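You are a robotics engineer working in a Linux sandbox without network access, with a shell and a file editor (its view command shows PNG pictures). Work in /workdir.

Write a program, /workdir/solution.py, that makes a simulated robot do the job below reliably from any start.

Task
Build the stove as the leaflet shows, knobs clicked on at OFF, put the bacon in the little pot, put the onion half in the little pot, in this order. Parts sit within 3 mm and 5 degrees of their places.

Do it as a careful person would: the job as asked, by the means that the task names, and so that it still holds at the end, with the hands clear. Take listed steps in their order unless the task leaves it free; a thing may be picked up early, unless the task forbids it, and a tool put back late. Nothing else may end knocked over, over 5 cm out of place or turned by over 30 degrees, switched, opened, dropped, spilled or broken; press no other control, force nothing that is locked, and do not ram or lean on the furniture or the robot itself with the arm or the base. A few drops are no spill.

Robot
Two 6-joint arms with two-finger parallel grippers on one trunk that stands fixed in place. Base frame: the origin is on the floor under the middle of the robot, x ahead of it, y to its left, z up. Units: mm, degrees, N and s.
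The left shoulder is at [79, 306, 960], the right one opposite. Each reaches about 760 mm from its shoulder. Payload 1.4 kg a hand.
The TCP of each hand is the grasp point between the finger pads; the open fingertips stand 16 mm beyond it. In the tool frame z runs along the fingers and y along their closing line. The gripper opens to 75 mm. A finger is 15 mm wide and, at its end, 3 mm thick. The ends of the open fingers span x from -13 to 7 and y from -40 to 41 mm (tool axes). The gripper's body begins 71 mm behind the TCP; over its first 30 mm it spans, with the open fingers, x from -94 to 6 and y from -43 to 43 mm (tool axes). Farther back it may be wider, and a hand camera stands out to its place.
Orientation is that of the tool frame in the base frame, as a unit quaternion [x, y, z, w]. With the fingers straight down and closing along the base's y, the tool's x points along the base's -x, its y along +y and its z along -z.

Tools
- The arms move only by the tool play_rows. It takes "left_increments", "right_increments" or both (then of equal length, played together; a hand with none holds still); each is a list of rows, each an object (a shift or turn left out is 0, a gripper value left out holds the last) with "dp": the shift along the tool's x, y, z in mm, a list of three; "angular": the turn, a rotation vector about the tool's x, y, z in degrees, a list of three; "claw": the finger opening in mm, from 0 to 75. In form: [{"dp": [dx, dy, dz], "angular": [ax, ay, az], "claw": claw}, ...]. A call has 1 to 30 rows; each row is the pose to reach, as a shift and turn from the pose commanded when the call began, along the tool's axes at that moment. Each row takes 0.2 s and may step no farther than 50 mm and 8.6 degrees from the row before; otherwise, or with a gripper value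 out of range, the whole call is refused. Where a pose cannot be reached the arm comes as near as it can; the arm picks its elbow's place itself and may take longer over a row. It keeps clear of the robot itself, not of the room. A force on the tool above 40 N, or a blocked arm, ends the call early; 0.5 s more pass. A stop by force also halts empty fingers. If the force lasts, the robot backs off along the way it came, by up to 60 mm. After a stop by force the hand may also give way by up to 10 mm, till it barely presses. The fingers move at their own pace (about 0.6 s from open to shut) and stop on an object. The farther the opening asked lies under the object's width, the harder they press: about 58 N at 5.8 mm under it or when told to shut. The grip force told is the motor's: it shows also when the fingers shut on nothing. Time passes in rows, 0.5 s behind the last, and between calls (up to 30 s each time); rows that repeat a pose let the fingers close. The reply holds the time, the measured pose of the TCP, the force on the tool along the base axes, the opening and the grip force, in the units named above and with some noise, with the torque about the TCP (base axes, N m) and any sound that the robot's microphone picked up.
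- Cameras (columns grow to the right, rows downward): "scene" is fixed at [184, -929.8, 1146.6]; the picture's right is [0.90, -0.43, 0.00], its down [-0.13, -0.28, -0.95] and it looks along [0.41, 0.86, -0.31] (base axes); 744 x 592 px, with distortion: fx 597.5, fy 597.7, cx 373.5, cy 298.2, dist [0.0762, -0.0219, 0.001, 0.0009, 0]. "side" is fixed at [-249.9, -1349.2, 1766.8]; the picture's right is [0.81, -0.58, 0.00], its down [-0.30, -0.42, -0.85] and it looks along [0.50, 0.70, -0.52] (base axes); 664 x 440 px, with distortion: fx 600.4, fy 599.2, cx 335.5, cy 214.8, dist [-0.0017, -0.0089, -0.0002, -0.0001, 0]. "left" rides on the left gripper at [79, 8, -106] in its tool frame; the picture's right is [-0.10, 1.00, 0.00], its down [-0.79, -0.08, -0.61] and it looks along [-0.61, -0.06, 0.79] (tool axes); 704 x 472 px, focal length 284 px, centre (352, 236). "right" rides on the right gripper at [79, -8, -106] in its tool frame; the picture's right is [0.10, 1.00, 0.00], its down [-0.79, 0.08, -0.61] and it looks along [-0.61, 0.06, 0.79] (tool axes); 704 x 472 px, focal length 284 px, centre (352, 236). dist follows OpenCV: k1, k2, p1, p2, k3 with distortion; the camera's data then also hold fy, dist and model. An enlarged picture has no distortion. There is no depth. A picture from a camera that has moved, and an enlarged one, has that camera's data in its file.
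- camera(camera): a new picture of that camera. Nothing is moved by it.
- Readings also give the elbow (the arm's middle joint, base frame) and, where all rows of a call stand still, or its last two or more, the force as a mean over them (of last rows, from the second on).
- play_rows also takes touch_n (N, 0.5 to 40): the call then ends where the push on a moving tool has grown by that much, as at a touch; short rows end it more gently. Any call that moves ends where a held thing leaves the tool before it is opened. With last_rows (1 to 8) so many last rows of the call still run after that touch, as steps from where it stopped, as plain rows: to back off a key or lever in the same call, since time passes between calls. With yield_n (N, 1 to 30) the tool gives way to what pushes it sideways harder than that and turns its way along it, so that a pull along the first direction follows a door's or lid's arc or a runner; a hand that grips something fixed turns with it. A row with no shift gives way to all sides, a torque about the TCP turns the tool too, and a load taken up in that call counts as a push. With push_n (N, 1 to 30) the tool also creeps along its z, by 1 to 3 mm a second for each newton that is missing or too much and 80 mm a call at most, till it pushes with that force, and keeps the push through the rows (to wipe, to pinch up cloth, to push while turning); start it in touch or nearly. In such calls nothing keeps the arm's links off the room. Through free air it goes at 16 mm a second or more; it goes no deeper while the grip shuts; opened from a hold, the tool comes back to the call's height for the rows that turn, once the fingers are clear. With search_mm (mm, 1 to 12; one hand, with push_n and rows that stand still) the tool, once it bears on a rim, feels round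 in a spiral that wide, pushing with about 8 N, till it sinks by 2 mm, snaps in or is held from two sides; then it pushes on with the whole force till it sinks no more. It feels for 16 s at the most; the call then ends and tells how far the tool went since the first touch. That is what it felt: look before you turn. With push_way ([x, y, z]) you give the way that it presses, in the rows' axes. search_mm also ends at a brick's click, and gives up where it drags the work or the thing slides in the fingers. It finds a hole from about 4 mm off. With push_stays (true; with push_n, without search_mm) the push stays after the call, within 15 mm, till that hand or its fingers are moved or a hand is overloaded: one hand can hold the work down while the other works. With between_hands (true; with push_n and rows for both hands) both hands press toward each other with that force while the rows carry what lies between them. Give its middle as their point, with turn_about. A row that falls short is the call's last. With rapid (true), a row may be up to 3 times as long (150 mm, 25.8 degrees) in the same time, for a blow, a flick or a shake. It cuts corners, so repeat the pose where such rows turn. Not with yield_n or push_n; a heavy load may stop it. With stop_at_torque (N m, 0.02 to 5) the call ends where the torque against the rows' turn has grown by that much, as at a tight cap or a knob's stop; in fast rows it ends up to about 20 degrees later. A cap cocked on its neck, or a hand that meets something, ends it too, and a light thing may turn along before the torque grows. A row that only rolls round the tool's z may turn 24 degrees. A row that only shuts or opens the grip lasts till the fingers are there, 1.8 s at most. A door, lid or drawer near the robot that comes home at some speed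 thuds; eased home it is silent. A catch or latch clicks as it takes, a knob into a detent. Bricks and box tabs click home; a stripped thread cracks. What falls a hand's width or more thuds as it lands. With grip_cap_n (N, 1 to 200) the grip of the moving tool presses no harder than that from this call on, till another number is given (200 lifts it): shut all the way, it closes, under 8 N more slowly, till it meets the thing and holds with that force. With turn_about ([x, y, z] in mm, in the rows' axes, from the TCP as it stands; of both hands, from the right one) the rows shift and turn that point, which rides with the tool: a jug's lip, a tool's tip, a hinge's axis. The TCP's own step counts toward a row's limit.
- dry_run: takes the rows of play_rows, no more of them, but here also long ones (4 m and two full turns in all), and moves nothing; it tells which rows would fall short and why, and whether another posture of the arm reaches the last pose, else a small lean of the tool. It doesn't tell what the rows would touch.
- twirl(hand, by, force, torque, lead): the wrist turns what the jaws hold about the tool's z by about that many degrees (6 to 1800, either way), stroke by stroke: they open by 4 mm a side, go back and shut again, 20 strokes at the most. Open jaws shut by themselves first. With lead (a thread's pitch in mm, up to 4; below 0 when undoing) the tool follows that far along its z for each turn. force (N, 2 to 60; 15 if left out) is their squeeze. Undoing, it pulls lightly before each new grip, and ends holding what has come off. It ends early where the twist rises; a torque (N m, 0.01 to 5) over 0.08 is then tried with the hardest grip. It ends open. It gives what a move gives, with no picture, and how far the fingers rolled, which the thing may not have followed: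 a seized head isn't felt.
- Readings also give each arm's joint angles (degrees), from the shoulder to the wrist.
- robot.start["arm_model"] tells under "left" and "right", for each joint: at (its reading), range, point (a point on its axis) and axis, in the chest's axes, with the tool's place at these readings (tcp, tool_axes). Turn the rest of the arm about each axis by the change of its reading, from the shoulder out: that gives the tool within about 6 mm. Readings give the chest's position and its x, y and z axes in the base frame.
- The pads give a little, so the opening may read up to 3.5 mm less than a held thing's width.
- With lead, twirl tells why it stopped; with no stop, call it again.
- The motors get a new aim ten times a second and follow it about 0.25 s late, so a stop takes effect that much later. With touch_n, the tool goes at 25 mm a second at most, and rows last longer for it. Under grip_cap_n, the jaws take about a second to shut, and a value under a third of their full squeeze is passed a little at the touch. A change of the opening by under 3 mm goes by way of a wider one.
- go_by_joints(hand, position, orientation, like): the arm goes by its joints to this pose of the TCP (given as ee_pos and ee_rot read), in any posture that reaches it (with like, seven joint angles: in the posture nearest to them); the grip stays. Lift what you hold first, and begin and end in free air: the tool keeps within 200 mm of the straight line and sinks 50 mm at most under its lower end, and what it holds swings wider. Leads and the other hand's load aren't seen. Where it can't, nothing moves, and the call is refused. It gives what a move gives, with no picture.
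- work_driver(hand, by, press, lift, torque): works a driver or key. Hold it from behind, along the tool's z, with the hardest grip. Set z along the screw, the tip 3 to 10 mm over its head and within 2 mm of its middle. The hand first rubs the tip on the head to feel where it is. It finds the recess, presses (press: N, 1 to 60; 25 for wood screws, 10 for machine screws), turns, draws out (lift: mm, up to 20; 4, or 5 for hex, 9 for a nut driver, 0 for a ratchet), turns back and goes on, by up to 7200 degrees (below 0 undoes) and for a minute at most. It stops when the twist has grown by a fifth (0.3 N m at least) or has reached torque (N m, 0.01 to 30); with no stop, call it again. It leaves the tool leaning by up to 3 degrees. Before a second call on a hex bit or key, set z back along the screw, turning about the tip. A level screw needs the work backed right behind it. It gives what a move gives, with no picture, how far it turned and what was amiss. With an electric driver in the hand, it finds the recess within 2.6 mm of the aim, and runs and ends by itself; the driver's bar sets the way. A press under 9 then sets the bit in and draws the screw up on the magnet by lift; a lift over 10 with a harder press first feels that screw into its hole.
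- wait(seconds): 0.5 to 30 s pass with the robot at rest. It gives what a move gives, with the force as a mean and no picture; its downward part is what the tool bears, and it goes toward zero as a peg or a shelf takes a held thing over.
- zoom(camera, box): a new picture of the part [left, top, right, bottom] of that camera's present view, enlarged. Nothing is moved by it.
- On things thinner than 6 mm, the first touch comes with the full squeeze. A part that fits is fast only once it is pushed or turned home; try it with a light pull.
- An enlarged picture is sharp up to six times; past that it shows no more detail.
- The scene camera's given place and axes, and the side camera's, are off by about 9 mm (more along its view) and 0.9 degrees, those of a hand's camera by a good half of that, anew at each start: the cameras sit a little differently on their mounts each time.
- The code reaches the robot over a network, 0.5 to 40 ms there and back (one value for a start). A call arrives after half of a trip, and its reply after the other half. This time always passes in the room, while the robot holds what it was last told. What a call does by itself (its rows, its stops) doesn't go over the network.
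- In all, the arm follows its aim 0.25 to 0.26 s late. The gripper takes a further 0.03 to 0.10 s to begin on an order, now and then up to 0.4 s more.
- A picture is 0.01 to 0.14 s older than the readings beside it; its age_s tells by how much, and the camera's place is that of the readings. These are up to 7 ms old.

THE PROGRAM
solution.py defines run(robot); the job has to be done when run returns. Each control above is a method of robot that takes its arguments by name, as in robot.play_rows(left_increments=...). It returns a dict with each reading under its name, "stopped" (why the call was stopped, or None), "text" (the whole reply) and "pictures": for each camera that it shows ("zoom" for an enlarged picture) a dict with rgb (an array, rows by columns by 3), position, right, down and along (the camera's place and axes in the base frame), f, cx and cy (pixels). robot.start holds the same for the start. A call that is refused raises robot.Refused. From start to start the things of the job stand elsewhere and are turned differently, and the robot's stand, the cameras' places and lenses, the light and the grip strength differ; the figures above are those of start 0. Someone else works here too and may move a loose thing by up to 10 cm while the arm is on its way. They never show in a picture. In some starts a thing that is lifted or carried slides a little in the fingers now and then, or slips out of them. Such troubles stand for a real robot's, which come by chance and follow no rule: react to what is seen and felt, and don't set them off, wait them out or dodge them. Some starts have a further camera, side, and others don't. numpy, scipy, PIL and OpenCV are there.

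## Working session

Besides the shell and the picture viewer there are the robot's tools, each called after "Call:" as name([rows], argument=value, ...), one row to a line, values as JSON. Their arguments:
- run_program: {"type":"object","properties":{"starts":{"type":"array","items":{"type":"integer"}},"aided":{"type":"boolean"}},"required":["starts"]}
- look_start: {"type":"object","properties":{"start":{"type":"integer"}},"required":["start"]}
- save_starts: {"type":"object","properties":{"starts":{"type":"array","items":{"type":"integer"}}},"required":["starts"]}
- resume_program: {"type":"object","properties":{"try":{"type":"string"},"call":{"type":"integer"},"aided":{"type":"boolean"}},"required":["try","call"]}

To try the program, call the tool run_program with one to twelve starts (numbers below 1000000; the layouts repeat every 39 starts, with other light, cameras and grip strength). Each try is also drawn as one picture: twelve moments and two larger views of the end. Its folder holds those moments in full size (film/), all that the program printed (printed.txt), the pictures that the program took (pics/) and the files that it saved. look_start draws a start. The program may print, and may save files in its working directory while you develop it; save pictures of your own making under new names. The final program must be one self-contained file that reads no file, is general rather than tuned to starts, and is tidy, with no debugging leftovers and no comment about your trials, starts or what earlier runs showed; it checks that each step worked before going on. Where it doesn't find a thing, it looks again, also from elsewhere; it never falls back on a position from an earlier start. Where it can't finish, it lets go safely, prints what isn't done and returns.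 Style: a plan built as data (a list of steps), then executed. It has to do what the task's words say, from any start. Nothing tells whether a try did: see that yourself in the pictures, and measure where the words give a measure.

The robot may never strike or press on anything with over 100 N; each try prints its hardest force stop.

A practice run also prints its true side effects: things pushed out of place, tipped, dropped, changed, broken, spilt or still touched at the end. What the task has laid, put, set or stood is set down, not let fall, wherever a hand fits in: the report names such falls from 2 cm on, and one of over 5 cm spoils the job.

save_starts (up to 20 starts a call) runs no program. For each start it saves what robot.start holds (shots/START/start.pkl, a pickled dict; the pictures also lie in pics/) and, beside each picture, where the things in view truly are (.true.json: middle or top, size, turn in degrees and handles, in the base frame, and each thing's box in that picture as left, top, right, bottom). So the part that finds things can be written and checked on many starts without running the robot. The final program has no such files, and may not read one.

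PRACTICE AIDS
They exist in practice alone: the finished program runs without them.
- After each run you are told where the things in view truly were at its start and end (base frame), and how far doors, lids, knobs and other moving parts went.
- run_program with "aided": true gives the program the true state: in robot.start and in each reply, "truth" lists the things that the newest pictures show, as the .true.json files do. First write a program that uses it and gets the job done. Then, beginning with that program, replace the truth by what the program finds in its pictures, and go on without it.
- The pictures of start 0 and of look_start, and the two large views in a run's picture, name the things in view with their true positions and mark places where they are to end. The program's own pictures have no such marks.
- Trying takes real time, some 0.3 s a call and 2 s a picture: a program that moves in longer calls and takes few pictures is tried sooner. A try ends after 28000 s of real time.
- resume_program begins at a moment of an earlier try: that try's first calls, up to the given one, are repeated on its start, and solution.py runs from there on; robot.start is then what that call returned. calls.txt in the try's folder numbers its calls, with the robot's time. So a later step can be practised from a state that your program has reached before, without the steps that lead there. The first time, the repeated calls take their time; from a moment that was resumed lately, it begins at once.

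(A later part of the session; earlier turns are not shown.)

View /workdir/runs/052_start555/film.png

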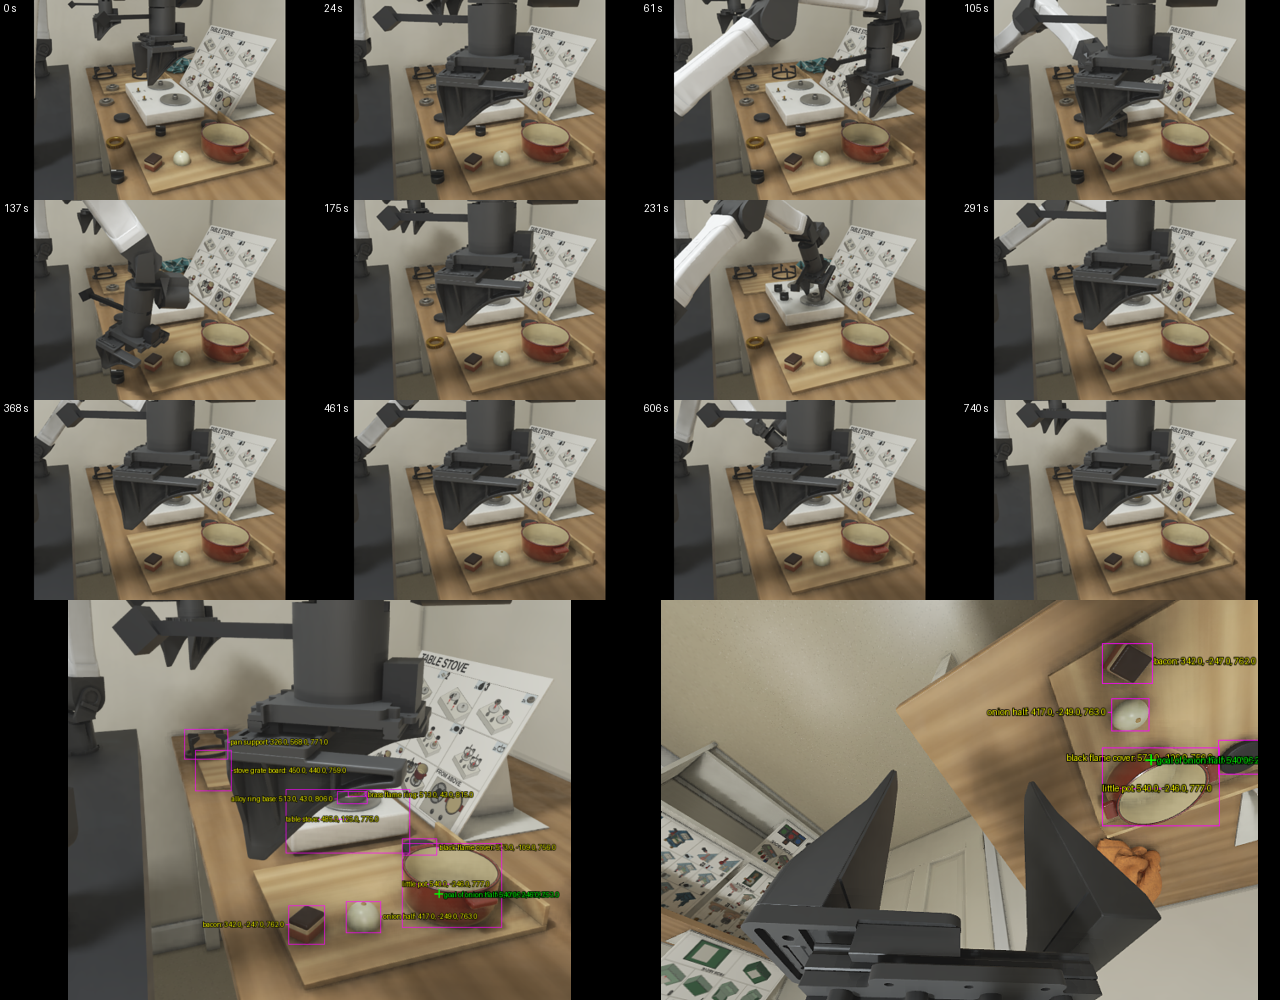

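```bash
cd /workdir; ls runs | tail -15; cat runs/052_start555/printed.txt; ls runs/052_start555/pics | wc -l; wc -l src/*.py solution.py
```

```text
051_start536
051_start541
051_start545
052_start546
052_start547
052_start548
052_start549
052_start550
052_start551
052_start552
052_start553
052_start554
052_start555
052_start556
052_start557
the left arm did not get there: stopped in row 9 (left hand): the held thing left the tool; the commanded pose is now the measured one
the left arm did not get there: stopped in row 13 (left hand): the held thing left the tool; the commanded pose is now the measured one
the black cover does not sit right
the black cover does not sit right
the fingers did not get round the black cover
the black cover does not sit right
the black cover does not sit right
the black cover does not sit right
the black cover does not sit right
the black cover does not sit right
the black cover does not sit right
the black cover does not sit right
the black cover does not sit right
not done: put a black cover on the left ring
not done: put a black cover on the right ring
not done: put a pan support round the left burner
not done: put a pan support round the right burner
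not done: put the little pot on the right support
not done: put the bacon in the little pot
not done: put the onion half in the little pot
not done: see that the little pot still sits right
190
    13 src/00_head.py
    99 src/10_geometry.py
   134 src/20_shapes_core.py
   172 src/25_things.py
   185 src/30_vision_core.py
    94 src/35_colours.py
    84 src/40_kinematics.py
    60 src/45_gripper.py
   336 src/50_arm.py
   152 src/55_scene.py
   178 src/60_seeing.py
   192 src/70_planning.py
   517 src/80_actions.py
    33 src/90_run.py
  2226 solution.py
  4475 total
```

```bash
cd /workdir; cat src/80_actions.py
```

```text
# ---------------------------------------------------------------- doing the work

# Stances of a hand: azimuth (outward) and distance from its shoulder, height, tilt and twist.
PARKED = (35, 250, 1000, 0, 0)
LOOKOUTS = ((12, 225, 1000, -8, 0), (12, 380, 1020, 3, 0), (-35, 400, 1020, 5, 0), (-35, 235, 1000, -8, 0))
MORE_LOOKOUTS = ((28, 300, 990, -5, -25), (-10, 310, 960, -5, 0), (-55, 330, 980, 0, 20))
FAST, STEADY, SLOW = 45, 18, 7
TRIES = 12

# Blur makes a part look smaller, and so farther away: by this share of its distance for each mm that a pixel spans.
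SEEMING_DEPTH = 0.0055

# The pot is measured mostly by its rim, which looks so many mm nearer and higher than it is. Of an error in its
# height, this share lies along the line of sight.
POT_SEEMS_NEARER, POT_SEEMS_HIGHER, POT_DEPTH_SHARE = 0.5, 1.05, 0.72

# The wrist gives way as a part touches down: tilts of the hand, and how far (mm) the part ends ahead of its aim.
OVERSHOOT, POT_OVERSHOOT = ((25, 50), (0.0, 1.1)), ((20, 35, 44, 52), (0.5, 1.4, 0.9, -0.6))

# Where a part is aimed, outward and sideways of its place, each time that it has not found its guide.
PROBES = ((0, 0, 0), (0, 0, 0), (-1.6, 0, 0), (1.8, 0, 0), (0, 1.8, 0), (0, -1.8, 0), (-3.0, 0, 0))


class Builder:
    """Looks at the table and moves the parts, one arm at a time."""

    def __init__(self, robot):
        self.calibration = Calibration()
        self.arms = [Arm(robot, hand, self.calibration) for hand in SIDES]
        self.scene = Scene(self.calibration)
        self.working, self.aim, self.last_seen, self.stove_lost = self.arms[0], None, None, False
        self.ruled_out, self.given_up, self.begun, self.troubled = [], [], None, False

    # -- moving

    def travel(self, arm, goal, **options):
        """Lift the hand, take it over whatever stands in its way, and bring it down to a pose."""
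        self.use(arm)
        start, points, routes = arm.tool, hand_points(OPEN), []
        if arm.held:
            underside = np.vstack([circle(arm.held.kind.radius, 0, 24), circle(arm.held.kind.radius / 2, 0)])
            points = np.vstack([points, np.c_[carry(arm.grip, underside), np.zeros(len(underside))]])
        blocks = self.scene.blocks(arm.held)
        for height in max(start[2, 3] + 15, goal[2, 3]) + np.arange(0, 200, 15):
            up, down = arm.straight(start, 0, height - start[2, 3]), arm.straight(goal, height - goal[2, 3], 0)
            across = np.array([arm.pose_of(joints) for joints in np.linspace(up[-1], down[0], 30)])
            crowded = ((25 - gaps(blocks, across, points, enough=25.0).min(1)) ** 2).sum()
            routes.append((crowded + height / 3, up, down))
            if crowded < 5:
                break
        _, up, down = min(routes, key=lambda route: route[0])
        arm.trim = np.zeros(6)
        arm.glide((up[1:], STEADY), (down[:1], FAST), (down[1:], STEADY), **options)

    def stand(self, arm, azimuth, distance, height, *more):
        """Take the open hand to a stance, or as much higher as it takes to keep clear."""
        if not self.scene.boards:
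            self.use(arm)
            return arm.glide(([arm.stance(azimuth, distance, height, *more)], FAST), rest=2)
        tools = np.array([arm.pose_of(arm.stance(azimuth, distance, height + up, *more)) for up in range(0, 106, 15)])
        free = gaps(self.scene.blocks(), tools, hand_points(OPEN), enough=20.0).min(0)
        return self.travel(arm, tools[np.argmax(free)], rest=2, claw=OPEN)

    def use(self, arm):
        """Make room for this arm by parking the other one."""
        if self.working is not arm:
            self.stand(self.working, *PARKED)
        self.working = arm

    # -- looking

    def look_round(self, arm, stances):
        views = []
        for stance in stances:
            self.stand(arm, *stance)
            views.append(arm.look())
        return views

    def look_down(self, arm, point, height, short=15, tilt=5, twist=0, size=None):
        """A view from a hand at that height above a point, and short of it."""
        way = (point - shoulder(arm.side))[:2]
        azimuth, distance = arm.side * heading(way) - twist / 5, max(length(way) - short, 235)
        self.stand(arm, azimuth, distance, point[2] + height, tilt, twist, point)
        return arm.look(point, size)

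    def sight_stove(self, view):
        """Correct the calibration by the stove as the view shows it; give the fit."""
        fit = fit_stove(self.scene, view)
        debug_note("   stove", fit.score, fit.count, difference(fit.frame, self.scene.stove))  #DBG
        if fit.score > GOOD_FIT:
            self.calibration.absorb(view, fit)
        return fit

    def track_stove(self, view):
        """Sight the stove while at work on it. If it is in plain view but does not fit, it has been moved."""
        fit = self.sight_stove(view)
        if fit.count > 250 and fit.score < NO_FIT:
            self.stove_lost = True
            raise Trouble("the stove is not where it was")

    def regain_stove(self):
        """Look for the stove round its last place."""
        self.calibration.put_stove(self.scene.stove)
        self.calibrate(self.working, [])
        if self.calibration.covariance[0, 0] > 50 ** 2:
            self.use(next(arm for arm in self.arms if arm is not self.working))
            raise Trouble("the stove does not show")
        self.stove_lost = False

    def discover_stove(self, arm):
        """Look round for the stove, wherever it stands; give the views."""
        views, found = [], []
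        for stances in (LOOKOUTS, MORE_LOOKOUTS):
            views += self.look_round(arm, stances)
            found += [(find_stove(view), view) for view in views[len(found):]]
            fit, view = max(found, key=lambda pair: (pair[0].score - 0.3) * pair[0].count)
            if fit.score > GOOD_FIT and fit.count > 300:
                self.calibration.put_stove(fit.frame)
                self.calibration.absorb(view, fit)
                return views
        raise Trouble(f"the {arm.hand} camera does not show the stove")

    def calibrate(self, arm, views):
        """Look at the stove from three sides, and take in the other views of it as well; give all views."""
        close = []
        for how in ((190, 60, 10, 0), (140, 70, 10, 35), (140, 120, 25, -35)):
            close.append(self.look_down(arm, self.scene.stove[:3, 3], *how))
            self.sight_stove(close[-1])
        for view in views:
            self.calibration.moved(arm.side, math.inf)
            self.sight_stove(arm.place(view))
        return views + close

    def survey(self):
        """Find the stove, the boards and the parts."""
        for arm in self.arms:
            arm.anchor(arm.stance(*PARKED))
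        self.scene.loose = []
        left, right = self.arms
        views = self.calibrate(left, self.discover_stove(left))
        views += self.calibrate(right, self.look_round(right, LOOKOUTS))
        boards = []
        for arm in self.arms:
            fit = find_board(self.scene, [view.arm.place(view) for view in views], arm.side)
            if fit.score < POOR_FIT:
                views += self.look_round(arm, MORE_LOOKOUTS)
                fit = find_board(self.scene, views, arm.side)
            boards.append(fit.frame)
            debug_note("board", fit.score, fit.frame[:3, 3] - self.scene.stove[:3, 3])  #DBG
        self.scene.boards = boards
        self.take_stock(views)
        self.search(MORE_LOOKOUTS)
        debug_note("survey", self.calibration.state[:4], [(t.kind.name, t.frame[:3, 3]) for t in self.scene.loose])  #DBG
        return True

    def examine(self, kinds, place):
        """Go and look whether a part of these kinds lies at a place; give the score and the part."""
        arm = min(self.arms, key=lambda arm: length(place - shoulder(arm.side)) - 60 * (arm is self.working))
        view = self.look_down(arm, place, 115, size=2 * kinds[0].radius + 80)
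        score, thing = identify(self.scene, [view], kinds, place, closely=True)
        debug_fit("examine", view, thing.kind, Fit(thing.frame, score, 0, None), pose(None, place), [])  #DBG
        return score * (length((thing.frame[:3, 3] - place)[:2]) < 32), thing

    def take_stock(self, views):
        """Search the views for all parts whose places are not known, and look closely at what is in doubt."""
        def times_in(records, thing):
            return sum(name == thing.kind.name and length(there - thing.frame[:3, 3]) < 25 for name, there in records)

        def worth(candidate):
            match, score, thing = candidate
            return match + 2 * score - 0.45 * times_in(self.given_up, thing) - 9 * times_in(self.ruled_out, thing)

        scene = self.scene
        for kinds, _ in PARTS:
            name = kinds[0].name
            for candidate in sorted(find_parts(scene, views, kinds) if scene.lacking(name) else (), key=worth)[::-1]:
                match, score, thing = candidate
                place = thing.frame[:3, 3]
                if not scene.lacking(name) or scene.taken(thing.kind, thing.frame) or worth(candidate) < 0.8:
                    continue
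                if score < (GOOD_FIT if match > 0.7 else GOOD_FIT + 0.1):
                    score, thing = self.examine(kinds, place)
                if score > GOOD_FIT and not scene.taken(thing.kind, thing.frame):
                    scene.loose.append(thing)
                else:
                    self.ruled_out.append((name, place))

    def search(self, *rounds):
        """While parts are lacking, look for them: where one was last seen, then from the rounds of stances."""
        place, self.last_seen = self.last_seen, None
        if place is not None and self.scene.lacking():
            self.take_stock([self.look_down(self.working, place, 190, short) for short in (70, -30)])
        for stances, arm in itertools.product(rounds, sorted(self.arms, key=lambda arm: arm is not self.working)):
            if self.scene.lacking():
                self.take_stock(self.look_round(arm, stances))
        self.ruled_out = []

    def forget(self, thing):
        """Count a part as lacking, to be looked for round its last place."""
        self.scene.loose.remove(thing)
        self.given_up.append((thing.kind.name, thing.frame[:3, 3]))
        self.last_seen, self.aim = self.scene.grounded(thing.frame[None, :2, 3])[0], None

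    def inspect(self, arm, thing):
        """Measure a loose part from close by."""
        kind, scene, place = thing.kind, self.scene, thing.frame[:3, 3]
        view = arm.look(carry(thing.frame, UP * kind.height / 2), 2 * kind.radius + 60)
        others = [(STOVE, scene.stove), *scene.bodies(thing)]
        fit = fit_part(scene, [view], kind, [thing.frame, *scene.rests(kind, place, yaw_of(thing.frame))], 12, others)
        if fit.score < GOOD_FIT + 0.15:
            free = fit_near(view, kind, thing.frame, spread(4, 5), others, [thing.frame], 25)
            turned = fit_any_turn(scene, [view], kind, place, 25, others)
            fit = fit_askew(view, kind, best_fit([fit, turned, free._replace(score=free.score - 0.06)]), others)
        for other in ways_of_lying(kind):
            if other is not thing.kind and fit.score < GOOD_FIT + 0.15:
                turned = fit_askew(view, other, fit_any_turn(scene, [view], other, place, 25, others), others)
                kind, fit = (other, turned) if turned.score > fit.score + 0.03 else (kind, fit)
        if kind is POT:
            fit = fit_handles([view], fit, others, thing.frame)
        debug_fit("inspect", view, kind, fit, thing.frame, others)  #DBG
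        if fit.score < GOOD_FIT:
            self.forget(thing)
            raise Trouble(f"the {kind.name} is not where it was")
        thing.kind, thing.frame = kind, levelled(fit.frame) if lean_of(fit.frame) < 2 else fit.frame

    def measure_grip(self, view):
        """Find how the held part sits in the hand."""
        arm = view.arm
        fit = fit_in_hand(view, arm.held.kind, arm.tool, arm.grip)
        debug_fit("in hand", view, arm.held.kind, fit, arm.tool @ arm.grip, [], arm.tool)  #DBG
        if fit.score < GOOD_FIT:
            raise Trouble(f"the {arm.held.kind.name} does not show in the hand as it was taken")
        arm.grip = inverse(arm.tool) @ fit.frame

    def measure_seat(self, view, thing, landing):
        """Measure a part that should sit at landing; give how far it is off, or None if it does not show there."""
        kind, scene = thing.kind, self.scene
        place, others = scene.stove @ landing, [(STOVE, scene.stove), *scene.bodies(thing)]
        tries = [place @ pose(rot_z(yaw)) for yaw in ((0, -8, 8) if kind.period else (0,))]
        fit = fit_near(view, kind, place, spread(2.5, (3, 3, 4)), others, tries, 15)
        if kind is POT:
            fit = fit_handles([view], fit, others)
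        debug_fit("check", view, kind, fit, place, others, scene.stove)  #DBG
        if fit.score < GOOD_FIT:
            return None
        sight = fit.frame[:3, 3] - view.frame[:3, 3]
        error = sight * length(sight) / view.f * SEEMING_DEPTH
        if kind is POT:
            level, sunk = sight * [1, 1, 0], place[2, 3] + POT_SEEMS_HIGHER - fit.frame[2, 3]
            error = POT_DEPTH_SHARE * level * sunk / -sight[2] - POT_SEEMS_NEARER * unit(level)
        thing.frame = shift(*-error) @ fit.frame
        off = difference(inverse(scene.stove) @ thing.frame, landing)
        return np.r_[off[:5], wrap(off[5], kind.period) if kind.period else 0.0]

    # -- handling

    def approach(self, things, step):
        """Bring a hand over the part that is easiest to take to its place, and plan its carry from a close look."""
        seen = None
        for inertia in (3, 3, 7, 12, 18):
            legs = [(leg_for(self.scene, self.arms, thing, step, inertia), thing) for thing in things]
            leg, thing = min(legs, key=lambda pair: pair[0].cost)
            debug_note(" leg", thing.kind.name, leg.arm.hand, leg.cost, "tilt", 180 - lean_of(leg.hold), "final", leg.final, leg.arm.joints_for(thing.frame @ leg.hold), leg.arm.joints_for(self.scene.stove @ leg.landing @ leg.hold))  #DBG
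            if leg.cost > UNSAFE_COST:
                self.forget(thing)
                raise Trouble(f"the {thing.kind.name} cannot be carried to its place from where it seems to be")
            things, self.aim = [thing], thing.frame @ leg.hold
            hover = shift(z=HOVER) @ self.aim
            off = difference(hover, leg.arm.tool)
            if seen is leg.arm and length(off[:3]) < 25 and length(off[3:]) < 25:
                return thing, leg
            roomy = gaps(ROBOT_BLOCKS, hover[None], hand_points(OPEN)).min() > 8
            self.travel(leg.arm, hover, claw=OPEN if roomy else leg.width + 2 * FINGER_GAP)
            self.inspect(leg.arm, thing)
            seen = leg.arm
        raise Trouble(f"no hold on the {thing.kind.name} was found")

    def take(self, thing, leg):
        """Close the fingers on a part.

        A flat one is taken as deep as can be, as little of it meets the pads. A deep hold on the pot may be less exact.
        """
        arm, kind, tool = leg.arm, thing.kind, thing.frame @ leg.hold
        claw = opening(self.scene.blocks(thing), tool, leg.width)
        leeway = 2.8 if kind is POT and leg.hold[2, 3] < POT.height - 6 else 1.4
        tool = shift(z=-1.0 if kind.height < 20 else 0.0) @ tool
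        way = arm.straight(tool, 30, 0, way_in(tool))
        arm.glide((way[:1], STEADY), (way[1:], SLOW), claw=claw, grip_cap_n=FIRM)
        for corrections in range(3):
            miss = difference(arm.tool, tool)
            debug_note("   take miss", miss)  #DBG
            if length(miss[:2]) < leeway + 0.4 and abs(miss[2] - 0.2) < leeway or miss[2] > 6 and corrections:
                break
            arm.correct(arm.aimed(np.zeros(3), tool[:3, 3]))
        miss = difference(arm.tool, tool)
        if max(length(miss[:2]), abs(miss[2])) > leeway + 3.4:
            raise Trouble(f"the fingers did not get round the {kind.name}")
        arm.play([arm.order], claw=0, grip_cap_n=kind.squeeze)
        debug_note("   gripped", arm.width, leg.width, arm.reply[arm.hand + "_finger_force"], difference(arm.tool, tool))  #DBG
        if not 0.78 * leg.width < arm.width < leg.width + 4.5:
            raise Trouble(f"the fingers did not close on the {kind.name}")
        arm.held, arm.grip, arm.heard = thing, inverse(arm.tool) @ thing.frame, ""
        arm.grip[1, 3] = inverse(leg.hold)[1, 3]

    def lower(self, arm, landing, entry):
        """Line the held part up over its guide and let it down; give how far it stays off its landing."""
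        aim, shoulder_only = max(entry - 2.5, 0), np.eye(6)[1]
        first = arm.nearly(shift(z=aim) @ landing @ inverse(arm.grip))
        rise = shoulder_only / jacobian(arm.side, first, landing[:3, 3])[2, 1]
        arm.glide(([first + rise * (entry - aim + 7 if entry else 12)], SLOW))
        for _ in range(4):
            first = arm.aimed(arm.grip[:3, 3], landing[:3, 3] + aim * UP)
            debug_note("   line up", first - arm.joints)  #DBG
            if np.abs(first - arm.joints)[3:].max() < 0.2:
                break
            arm.correct(np.where(shoulder_only, arm.joints, first))
        first = np.where(shoulder_only, first, arm.joints)
        if not entry:
            arm.correct(first + 6 * rise)
        depths, near = ((aim + 2, aim + 6), 1.2) if entry else ((1, 4), 1.8)
        if arm.held.kind.name in FOOD:
            depths, near = ((aim - 3, aim + 1, aim + 5), 2.5) if entry else (depths, 5.0)
        misses = []
        for depth in depths:
            way = arm.straight(arm.pose_of(first), 0, -depth) if aim > 5 else [first, first - rise * depth]
            arm.glide((way[-1:] if misses else way, 0.6 * SLOW))
            misses.append(difference(arm.tool @ arm.grip, landing))
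            debug_note("   lowered", misses[-1], arm.reply[arm.hand + "_wrist_force"])  #DBG
            if misses[-1][2] < near:
                break
        return np.r_[misses[0][:2], misses[-1][2]]

    def press(self, arm):
        """Push the held knob down, harder and harder, till it clicks."""
        seated = arm.joints
        for push in (6, 9, 11):
            if "snap" not in arm.heard:
                arm.follow([seated], push=push)
                debug_note("   push", push, difference(arm.tool, arm.pose_of(seated)), arm.reply[arm.hand + "_wrist_force"])  #DBG
        if "snap" not in arm.heard:
            raise Trouble("the knob did not click")

    def target_of(self, leg):
        """The pose at which the held part is aimed, against its overshoot.

        The pot is also aimed against what it was off after the same hold before.
        """
        thing, landing = leg.arm.held, eased_landing(self.scene, leg)
        tool = landing @ inverse(leg.arm.grip)
        tilt, ahead = -math.degrees(math.asin(tool[2, 0])), unit((tool[:3, 2] - tool[:3, 0]) * [1, 1, 0])
        if thing.kind is not POT or not leg.final:
            return shift(*-ahead * np.interp(tilt, *OVERSHOOT)) @ landing
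        before = [off for hand, off in thing.misses if length(difference(hand, tool)[3:]) < 14 and length(off) < 6]
        return shift(*-ahead * np.interp(tilt, *POT_OVERSHOOT) - 0.6 * sum(before)) @ landing

    def set_down(self, leg):
        """Carry the held part to its landing and let it go there, at last where it has gone down farthest."""
        arm, scene, kind = leg.arm, self.scene, leg.arm.held.kind
        self.aim = scene.stove @ leg.landing @ leg.hold
        self.travel(arm, scene.stove @ leg.landing @ shift(z=leg.entry + 22) @ inverse(arm.grip))
        miss, outward = np.zeros(3), rot_z(heading(self.aim[:3, 3] - shoulder(arm.side)))
        tried = []
        for probe in (*PROBES[:None if leg.entry else 2], None):
            view = arm.look()
            self.measure_grip(view)
            self.track_stove(view)
            aside = outward @ (probe or min(tried)[1]) - 0.6 * miss * [1, 1, 0]
            miss = self.lower(arm, shift(*aside) @ self.target_of(leg), leg.entry)
            on_guide = miss[2] > max(3.0, leg.entry / 2) and leg.entry > 0
            off_centre = length((aside + miss)[:2]) > 1.3 and kind is POT and leg.final
            if miss[2] < 7 and not (probe and (on_guide or off_centre)):
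                break
            tried.append((miss[2], probe))
            arm.glide((arm.straight(arm.tool, 0, leg.entry + 22 - miss[2]), STEADY))
        else:
            raise Trouble(f"the {kind.name} does not go down on its place")
        if kind is KNOB and leg.final:
            self.press(arm)
        self.let_go(arm, leg.entry)

    def let_go(self, arm, entry=0.0):
        """Relax the arm, open the fingers and draw them back."""
        thing, arm.held, arm.trim = arm.held, None, np.zeros(6)
        arm.follow([arm.joints], rest=0)
        thing.frame, thing.let_go_by = arm.tool @ arm.grip, arm.tool
        arm.play([arm.order], claw=opening(self.scene.blocks(thing), arm.tool, arm.width + 1.5))
        arm.glide((arm.straight(arm.tool, 0, 20), SLOW), (arm.straight(arm.tool, 35, entry + HOVER), STEADY))

    def check(self, arm, thing, landing, leeway=None):
        """Look at a part on the stove, from up to three sides; if it sits as it should, count it as built in.

        At first only a very good seat will do, since the measuring has its errors too.
        """
        scene, kind, offs = self.scene, thing.kind, []
        leeway = leeway or min((1.8 if kind is POT else 2.2) + 0.2 * len(thing.misses), 2.7)
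        for twist in (0, 35, -35):
            if twist or kind is POT:
                view = self.look_down(arm, (scene.stove @ landing)[:3, 3], 140, 40, 5, twist, 300)
            else:
                view = arm.look()
            self.track_stove(view)
            if (off := self.measure_seat(view, thing, landing)) is not None:
                offs.append(off)
                off = np.mean(offs[-2:], 0)
                aside = max(length(off[:2]), abs(off[5]) / 1.6)
                misfit = max(aside / leeway, abs(off[2]) / 2.7, length(off[3:5]) / 3.5)
                if kind is KNOB or misfit < (0.7 if len(offs) == 1 and twist >= 0 else 1):
                    return scene.build_in(thing, nudged(landing, off * [1, 1, 0, 0, 0, 1]))
                if len(offs) > 1 and misfit > 1.5:
                    break
        thing.misses.append((thing.let_go_by, (thing.frame - scene.stove @ landing)[:3, 3] * [1, 1, 0]))
        raise Trouble(f"the {kind.name} does not sit right")

    def check_food(self, arm, thing, landing):
        """Look into the pot for a piece of food. If it does not show there, it may show nowhere else either."""
        scene, kinds = self.scene, ways_of_lying(thing.kind)
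        for twist in (0, 35, -35):
            view = self.look_down(arm, (scene.stove @ landing)[:3, 3], 140, 0, 5, twist, 300)
            self.sight_stove(view)
            place = scene.grounded((scene.stove @ landing)[None, :2, 3])[0]
            score, seen = identify(scene, [view], kinds, place, itself=thing)
            if score < GOOD_FIT:
                score, seen = identify(scene, [view], kinds, place, closely=True, itself=thing)
            debug_fit("check", view, seen.kind, Fit(seen.frame, score, 0, None), scene.stove @ landing, [])  #DBG
            if score > POOR_FIT and length((seen.frame - scene.stove @ scene.pot.frame)[:2, 3]) < POT_FLOOR_RADIUS:
                thing.kind = seen.kind
                return scene.build_in(thing, inverse(scene.stove) @ seen.frame)
        self.forget(thing)
        self.search(LOOKOUTS)
        if not scene.lacking(thing.kind.name):
            raise Trouble(f"the {thing.kind.name} lies outside the pot")
        return scene.built.append(Thing(thing.kind, landing))

    def check_again(self, step):
        """Look whether the part of an earlier step still sits right; if not, it counts as loose again."""
        thing = next(thing for thing in self.scene.built if thing.kind.name == step.name)
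        seats = [step.seat @ pose(rot_z(yaw)) for yaw in range(0, 360, thing.kind.period)]
        landing = min(seats, key=lambda seat: length(difference(seat, thing.frame)))
        self.scene.built.remove(thing)
        self.scene.loose.append(Thing(thing.kind, self.scene.stove @ thing.frame))
        self.check(self.working, self.scene.loose[-1], landing, 2.9)

    def put_back(self, arm):
        """Set the held part down where it was taken."""
        arm.glide((arm.straight(arm.tool, 0, 15), SLOW))
        self.travel(arm, shift(z=25) @ arm.held.frame @ inverse(arm.grip))
        self.lower(arm, arm.held.frame, 0.0)
        self.let_go(arm)

    def recover(self):
        """After trouble: put back what the hand still holds, draw the hand back and give it a fresh order."""
        arm = self.working
        if self.aim is not None:
            arm.shunned.append(self.aim)
        self.aim, arm.trim = None, np.zeros(6)
        for _ in range(3):
            try:
                if arm.held and arm.width >= 2:
                    self.put_back(arm)
            except Trouble as trouble:
                print(trouble)
        if arm.held:
            arm.held.frame = arm.tool @ arm.grip
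            self.forget(arm.held)
        arm.held, arm.trim = None, np.zeros(6)
        arm.play([arm.order], claw=min(arm.width + 10, OPEN))
        arm.glide((arm.straight(arm.tool, 0, 45), STEADY))
        arm.anchor(arm.motors)

    def persist(self, action, *arguments):
        """Repeat an action till it tells whether it has worked, and recover from each trouble on the way."""
        for _ in range(TRIES):
            try:
                if self.troubled:
                    self.recover()
                    self.troubled = False
                if (outcome := action(*arguments)) is not None:
                    return outcome
            except Trouble as trouble:
                print(trouble)
                debug_note("TROUBLE", trouble)  #DBG
                self.troubled = True
        return False

    def work_on(self, step):
        """Take a step of the plan one carry further; tell whether it is done, or None while it goes on."""
        scene = self.scene
        debug_note("STEP", step.words, time.time() - DBG["t0"])  #DBG
        if step.again and any(thing.kind.name == step.name for thing in scene.built):
            self.check_again(step)
            return True
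        if self.stove_lost:
            self.regain_stove()
        if self.last_seen is not None or not any(loose.kind.name == step.name for loose in scene.loose):
            self.search(LOOKOUTS, MORE_LOOKOUTS)
        things = [loose for loose in scene.loose if loose.kind.name == step.name]
        if not things:
            return False
        begun = [loose for loose in things if loose is self.begun or loose.frame[2, 3] > scene.table + 40]
        thing, leg = self.approach(begun or things, step)
        self.begun = thing
        self.take(thing, leg)
        self.set_down(leg)
        if leg.final:
            self.aim = None
            leg.arm.play([leg.arm.order], claw=OPEN)
            (self.check_food if step.seat is None else self.check)(leg.arm, thing, leg.landing)
            return True
        thing.frame = pose(rot_z(yaw_of(thing.frame)), scene.grounded(thing.frame[None, :2, 3])[0])
        return None

    def retire(self):
        """Park the working arm."""
        self.use(None)
        return True
```

```bash
cd /workdir; cat src/25_things.py src/90_run.py; ls runs/052_start555/pics | grep png | tr '\n' ' '
```

```text
# ---------------------------------------------------------------- the things of the job

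# What the hand has to keep clear of: a rounded rectangle (or only its wall), solid from its top downward.
Block = namedtuple("Block", "frame top half radius wall", defaults=((0.0, 0.0), 0.0, 0.0))

# A way to hold a part: at which azimuths, how wide it is there, how high the fingertips stand on it, where the
# pads lie along and across the tool's azimuth, how much farther along it for each degree of tilt, at which tilts,
# and what it costs.
TILTS = (-45, -36, -27, -19, -10, 0, 8, 16, 22, 28, 33, 37, 41, 44, 47, 50, 53)
Way = namedtuple("Way", "azimuths width tips outward aside per_tilt tilts cost", defaults=(0.0, 0.0, 0.0, TILTS, 0.0))

# All tool poses round a part and their costs, by azimuth and variant, with each variant's width.
Holds = namedtuple("Holds", "poses costs widths")

# A kind of part. Its frame lies in the middle of its underside, and it looks the same after a turn by
# period (0 if round). Its weight and the squeeze that it bears are in N.
Kind = namedtuple("Kind", "name shape blocks radius height period weight squeeze holds colours")

HOME = np.eye(4)
AZIMUTHS, ALL_ROUND = range(0, 360, 5), range(0, 360, 10)
STOVE_HEIGHT, STOVE_HALF = 52.0, (165.0, 105.0)
BURNERS, STEMS = ((-82.0, 28.0), (82.0, 28.0)), ((-45.0, -76.0), (45.0, -76.0))
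BOARD_HALF, BOARD_HEIGHT, BOARD_WALL = (160.0, 130.0), 9.0, (10.0, 39.0)
POT_FLOOR, POT_FLOOR_RADIUS = 4.0, 55.8
FIRM, GENTLE = 200, 14


def holds(*ways):
    poses, costs, widths = [], [], []
    for way in ways:
        for tilt, (rank, tip) in itertools.product(way.tilts, enumerate(way.tips)):
            axes = pointing(0, tilt)
            height = tip + 5.5 * math.cos(math.radians(tilt)) + 6.0 * abs(math.sin(math.radians(tilt)))
            tool = pose(axes, [way.outward + way.per_tilt * tilt, way.aside, height] - 10.5 * axes[:, 2])
            poses.append([pose(rot_z(azimuth)) @ tool for azimuth in AZIMUTHS])
            cost = way.cost + 2.0 * rank + ((tilt - 10) / 22) ** 2
            costs.append(np.where(np.isin(AZIMUTHS, way.azimuths), cost, np.inf))
            widths.append(way.width)
    return Holds(np.swapaxes(poses, 0, 1), np.transpose(costs), np.array(widths))


def circle(radius, height, count=12):
    angles = (np.arange(count) + 0.5) * 2 * math.pi / count
    return np.c_[radius * np.cos(angles), radius * np.sin(angles), np.full(count, height)]


def rectangle(x, y, height):
    """Points along the sides of a rectangle of these half lengths."""
    marks = np.linspace(-0.85, 0.85, 5)
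    return np.array([(a * x, b * y, height) for k in marks for end in (-1, 1) for a, b in ((k, end), (end, k))])


def stove_shape():
    shape = Shape(5).box((-165, 165), (-104.8, 104.8), (-45, 0), radius=4, crease=0, foot=False)
    for x, y in BURNERS:
        shape.lathe([(0, 0, -1), (54.9, 0, 0.5), (54.9, 3.6, 0.3), (53.1, 4.9, 0), (0, 4.9, -1)], (x, y, 0), 3)
        shape.lathe([(0, 4.9, -1), (9.9, 4.9, 0), (9.9, 17, 0.5), (7.2, 19.2, 1), (0, 19.2, -1)], (x, y, 0), 1.5)
    for x, y in STEMS:
        shape.lathe([(0, 0, -1), (7.9, 0, 1), (7.9, 3, 1), (2.9, 3, -1), (2.9, 14.9, 0), (2, 16, 0), (0, 16, -1)],
                    (x, y, 0), 1.5)
    return shape


def board_shape():
    (x, y), (thickness, height) = BOARD_HALF, BOARD_WALL
    return Shape(6).box((-x, x), (-y, y), (0, BOARD_HEIGHT)).box((x - thickness, x), (-y, y), (0, height), foot=False)


def knob_kind():
    shape = Shape(1.5).lathe([(0, 0, -1), (15.9, 0, 1), (15.9, 13.3, 0.5), (14.6, 15.7, 0.5), (0, 15.7, -1)])
    shape.box((-4.1, 4.1), (-15.2, 15.2), (13.7, 26.6), radius=1.2, crease=0.2, foot=False)
    pointer = [(-1.5, 2, 26.6), (1.5, 2, 26.6), (1.5, 14.3, 26.6), (-1.5, 14.3, 26.6)]
    for i in range(4):
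        shape.line(pointer[i - 1], pointer[i], UP, UP, crease=2, spacing=1)
    return Kind("knob", shape, [Block(HOME, 27, radius=16)], 16, 27, 360, 0.2, FIRM, holds(Way(ALL_ROUND, 32, (4, 7))),
                [(circle(10, 13), "black brown"), (circle(27, 12), "not black")])


def base_kind():
    shape = Shape(2).lathe([(10.5, 0, -1), (29, 0, 0.5), (29, 11.15, 1), (16.35, 11.15, 0.7), (16.35, 16.1, 1),
                            (15, 18.2, 1), (10.5, 18.2, 1)])
    blocks = [Block(HOME, 11, radius=28.5), Block(HOME, 18, radius=16.2)]
    return Kind("alloy base", shape, blocks, 28.5, 18, 0, 0.6, FIRM, holds(Way(ALL_ROUND, 57, (3, 5))),
                [(circle(22, 11), "grey white"), (circle(39, 9), "not grey white")])


def ring_kind():
    shape = Shape(2).lathe([(17.3, 0, 0.5), (26.1, 0, 0.5), (26.1, 10.5, 0.5), (25.65, 11.25, 0.5), (18.15, 11.25, 1),
                            (17.3, 10.1, 1)])
    return Kind("brass ring", shape, [Block(HOME, 12, radius=25.5)], 25.5, 12, 0, 0.8, FIRM,
                holds(Way(ALL_ROUND, 51, (3, 5))), [(circle(21, 9), "brass"), (circle(36, 8), "not brass")])


def cover_kind():
    shape = Shape(2).lathe([(0, 0, -1), (15, 0, 0), (15, 5.1, -1), (27.8, 5.1, 1), (27.8, 12.5, 0.5), (0, 14, -1)])
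    return Kind("black cover", shape, [Block(HOME, 14, radius=28)], 28, 14, 0, 1.0, FIRM,
                holds(Way(ALL_ROUND, 56, (3, 5))), [(circle(21, 12), "black grey"), (circle(39, 10), "not black grey")])


def support_kind():
    shape, blocks = Shape(3).lathe([(56.6, 0, 0), (63.4, 0, 0), (63.4, 6.6, 0.2), (56.6, 6.6, 0.2)]), []
    diagonals = (45, 135, 225, 315)
    for angle in diagonals:
        upright = pose(rot_z(angle) @ rot_x(90))
        shape.prism([(56.9, 6.6), (62.9, 6.6), (62.9, 49.4), (56.9, 49.4)], -3.2, 3.2, upright, 0.5, 0)
        shape.prism([(31.3, 42.5), (57.9, 33.3), (57.9, 49.4), (31.3, 49.4)], -3.2, 3.2, upright, 0.5, 0)
        blocks.append(Block(pose(rot_z(angle)) @ shift(46.4), 50, (15.6, 3.2)))
    blocks.append(Block(HOME, 7, radius=59.1, wall=3.4))
    return Kind("pan support", shape, blocks, 62.5, 50, 90, 2.0, FIRM,
                holds(Way(diagonals, 6.4, (31,), outward=-53), Way(diagonals, 6.4, (31,), outward=50)),
                [(circle(59, 4, 24), "black brown"), (circle(74, 4), "not black"), (circle(42, 4), "not black")])


def pot_kind():
    """The pot is held by its wall: deep, except by a very flat hand, in which a deep hold lets it turn."""
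    shape = Shape(2).lathe([(0, 0, -1), (53.2, 0, 0), (60, 12.6, 0), (60.2, 53.2, -1), (61.2, 53.7, 0), (61.2, 55.7, 0),
                            (60.2, 56.2, 0), (58.4, 55.2, 1.5), (56.7, 4, -1), (0, 4, -1)], spacing=4)
    blocks = [Block(HOME, 58, radius=59, wall=4.5), Block(HOME, POT_FLOOR, radius=59)]
    for angle in (0, 180):
        shape.box((58.6, 77.8), (-17.5, 17.5), (42.6, 50.5), frame=pose(rot_z(angle)), radius=2, crease=0)
        blocks.append(Block(pose(rot_z(angle)) @ shift(69), 50.5, (9, 17.4)))
    off_handles = [azimuth for azimuth in AZIMUTHS if abs(wrap(azimuth, 180)) <= 50]
    deep = [Way(off_handles, 3.5, (29,), -8.2, aside, 0.39, TILTS[4:-3]) for aside in (-59.3, 59.3)]
    shallow = [Way(off_handles, 3.5, (39,), -3.6, aside, 0.17, TILTS[4:], 2.0) for aside in (-59.3, 59.3)]
    return Kind("little pot", shape, blocks, 61, 56, 180, 5.5, FIRM, holds(*deep, *shallow),
                [(circle(46, 54), "cream board grey"), (circle(59, 25, 24), "red")])


def bacon_kind(lying):
    """The piece of bacon, lying as this rotation turns it."""
    x, y, height = np.abs(lying @ [38, 30, 27])
    shape = Shape(1.5)
    for layer in ((-13.2, 0.0), (0.0, 7.3), (7.3, 13.2)):
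        shape.box((-18.6, 18.6), (-14.7, 14.7), layer, frame=pose(lying, UP * height / 2), radius=1.0, crease=0.4)
    tips = (height / 2 - 5, height - 11)
    return Kind("bacon", shape, [Block(HOME, height, (x / 2, y / 2))], math.hypot(x, y) / 2, height,
                180 if lying[2, 2] > 0.5 else 360, 0.3, GENTLE, holds(Way((0, 180), y, tips), Way((90, 270), x, tips)),
                [(circle(10, 22), "brown red black grey"), (circle(36, 14), "not brown red black grey")])


def onion_kind():
    dome = [(22 * math.cos(a), 4.5 + 23.7 * math.sin(a), 0) for a in np.radians(range(0, 90, 12))]
    shape = Shape(2).lathe([(0, 0, -1), (21, 0, 1), *dome, (3.5, 28.2, 1), (0, 28.2, -1)])
    return Kind("onion half", shape, [Block(HOME, 28, radius=22)], 22, 28, 0, 0.3, GENTLE,
                holds(Way(ALL_ROUND, 44, (2.5, 4.5))),
                [(circle(13, 15), "white cream grey"), (circle(33, 12), "not white cream grey")])


STOVE, BOARD = stove_shape(), board_shape()
STOVE_BLOCKS = [Block(HOME, 0, STOVE_HALF)] + [
    Block(shift(*at), top, radius=radius)
    for places, tiers in ((BURNERS, ((55, 5), (10, 19))), (STEMS, ((8, 3), (4, 16))))
    for at in places for radius, top in tiers]
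STOVE_COLOURS = [(rectangle(150, 92, 0), "white grey"), (rectangle(200, 140, 0), "not white")] + [
    (circle(38, 5, 6) + [*at, 0], "not board table") for at in BURNERS]
BOARD_BLOCKS = [Block(HOME, BOARD_HEIGHT, BOARD_HALF),
                Block(shift(BOARD_HALF[0] - BOARD_WALL[0] / 2), BOARD_WALL[1], (BOARD_WALL[0] / 2, BOARD_HALF[1]))]
BOARD_OUTLINE = np.array([(1, 1, 1), (-1, 1, 1), (-1, -1, 1), (1, -1, 1)]) * (*BOARD_HALF, BOARD_HEIGHT)
KNOB, BASE, RING, COVER, SUPPORT, POT, ONION = (
    make() for make in (knob_kind, base_kind, ring_kind, cover_kind, support_kind, pot_kind, onion_kind))
BACON, BACON_ON_SIDE, BACON_ON_END = (bacon_kind(lying) for lying in (np.eye(3), rot_x(90), rot_y(90)))
FOOD = (BACON.name, ONION.name)

# The parts on the table, each with its ways of lying and its number, the easiest to tell first.
PARTS = (((POT,), 1), ((RING,), 2), ((SUPPORT,), 2), ((BASE,), 2), ((COVER,), 2), ((KNOB,), 2), ((ONION,), 1),
         ((BACON, BACON_ON_SIDE, BACON_ON_END), 1))


def ways_of_lying(kind):
    return next(kinds for kinds, _ in PARTS if kinds[0].name == kind.name)


# ---------------------------------------------------------------- the plan

# seat is the part's pose on the stove (None: in the pot); entry is how high above it the part meets its guide.
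# A step marked again looks at a part that is in its place already, and sets it anew only if it has shifted.
Step = namedtuple("Step", "words name seat entry again", defaults=(False,))

PLAN = [
    Step("click the left knob on at OFF", KNOB.name, shift(*STEMS[0], 3.3), 12.7),
    Step("click the right knob on at OFF", KNOB.name, shift(*STEMS[1], 3.3), 12.7),
    Step("put an alloy base on the left tube", BASE.name, shift(*BURNERS[0], 5.0), 14.2),
    Step("put an alloy base on the right tube", BASE.name, shift(*BURNERS[1], 5.0), 14.2),
    Step("put a brass ring on the left base", RING.name, shift(*BURNERS[0], 16.6), 6.6),
    Step("put a brass ring on the right base", RING.name, shift(*BURNERS[1], 16.6), 6.6),
    Step("put a black cover on the left ring", COVER.name, shift(*BURNERS[0], 23.8), 4.5),
    Step("put a black cover on the right ring", COVER.name, shift(*BURNERS[1], 23.8), 4.5),
    Step("put a pan support round the left burner", SUPPORT.name, shift(*BURNERS[0], 0.0), 4.9),
    Step("put a pan support round the right burner", SUPPORT.name, shift(*BURNERS[1], 0.0), 4.9),
    Step("put the little pot on the right support", POT.name, shift(*BURNERS[1], 49.9), 0.0),
    Step("put the bacon in the little pot", BACON.name, None, 0.0),
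    Step("put the onion half in the little pot", ONION.name, None, 0.0),
    Step("see that the little pot still sits right", POT.name, shift(*BURNERS[1], 49.9), 0.0, True),
]


def run(robot):
    robot = debug_start(robot)  #DBG
    builder, done = Builder(robot), 0
    if builder.persist(builder.survey):
        while done < len(PLAN) and builder.persist(builder.work_on, PLAN[done]):
            done += 1
    builder.persist(builder.retire)
    for step in PLAN[done:]:
        print("not done:", step.words)
000_left.png 000_right.png 000_scene.png 000_side.png 004_left.png 007_left.png 009_left.png 012_left.png 015_left.png 017_left.png 020_left.png 024_right.png 026_right.png 029_right.png 031_right.png 034_right.png 036_right.png 039_right.png 043_zoom.png 049_zoom.png 053_zoom.png 060_left.png 071_left.png 075_zoom.png 081_right.png 094_right.png 099_zoom.png 104_left.png 113_left.png 119_zoom.png 125_right.png 134_right.png 140_zoom.png 149_left.png 151_left.png 154_zoom.png 158_left.png 166_left.png 168_zoom.png 173_left.png 181_left.png 183_zoom.png 194_left.png 196_left.png 199_zoom.png 203_left.png 214_left.png 216_zoom.png 218_zoom.png 224_zoom.png 231_left.png 243_left.png 245_zoom.png 247_zoom.png 252_zoom.png 260_zoom.png 265_left.png 274_left.png 276_zoom.png 278_zoom.png 283_zoom.png 288_left.png 296_left.png 298_zoom.png 300_zoom.png 306_zoom.png 310_left.png 319_left.png 322_zoom.png 324_zoom.png 329_zoom.png 333_left.png 343_left.png 345_zoom.png 347_zoom.png 352_zoom.png 356_left.png 367_left.png 369_zoom.png 371_zoom.png 376_zoom.png 380_left.png 390_left.png 392_zoom.png 394_zoom.png 399_zoom.png 404_left.png 413_left.png 415_zoom.png 417_zoom.png 422_zoom.png 427_left.png 435_left.png 437_zoom.png 439_zoom.png 
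```

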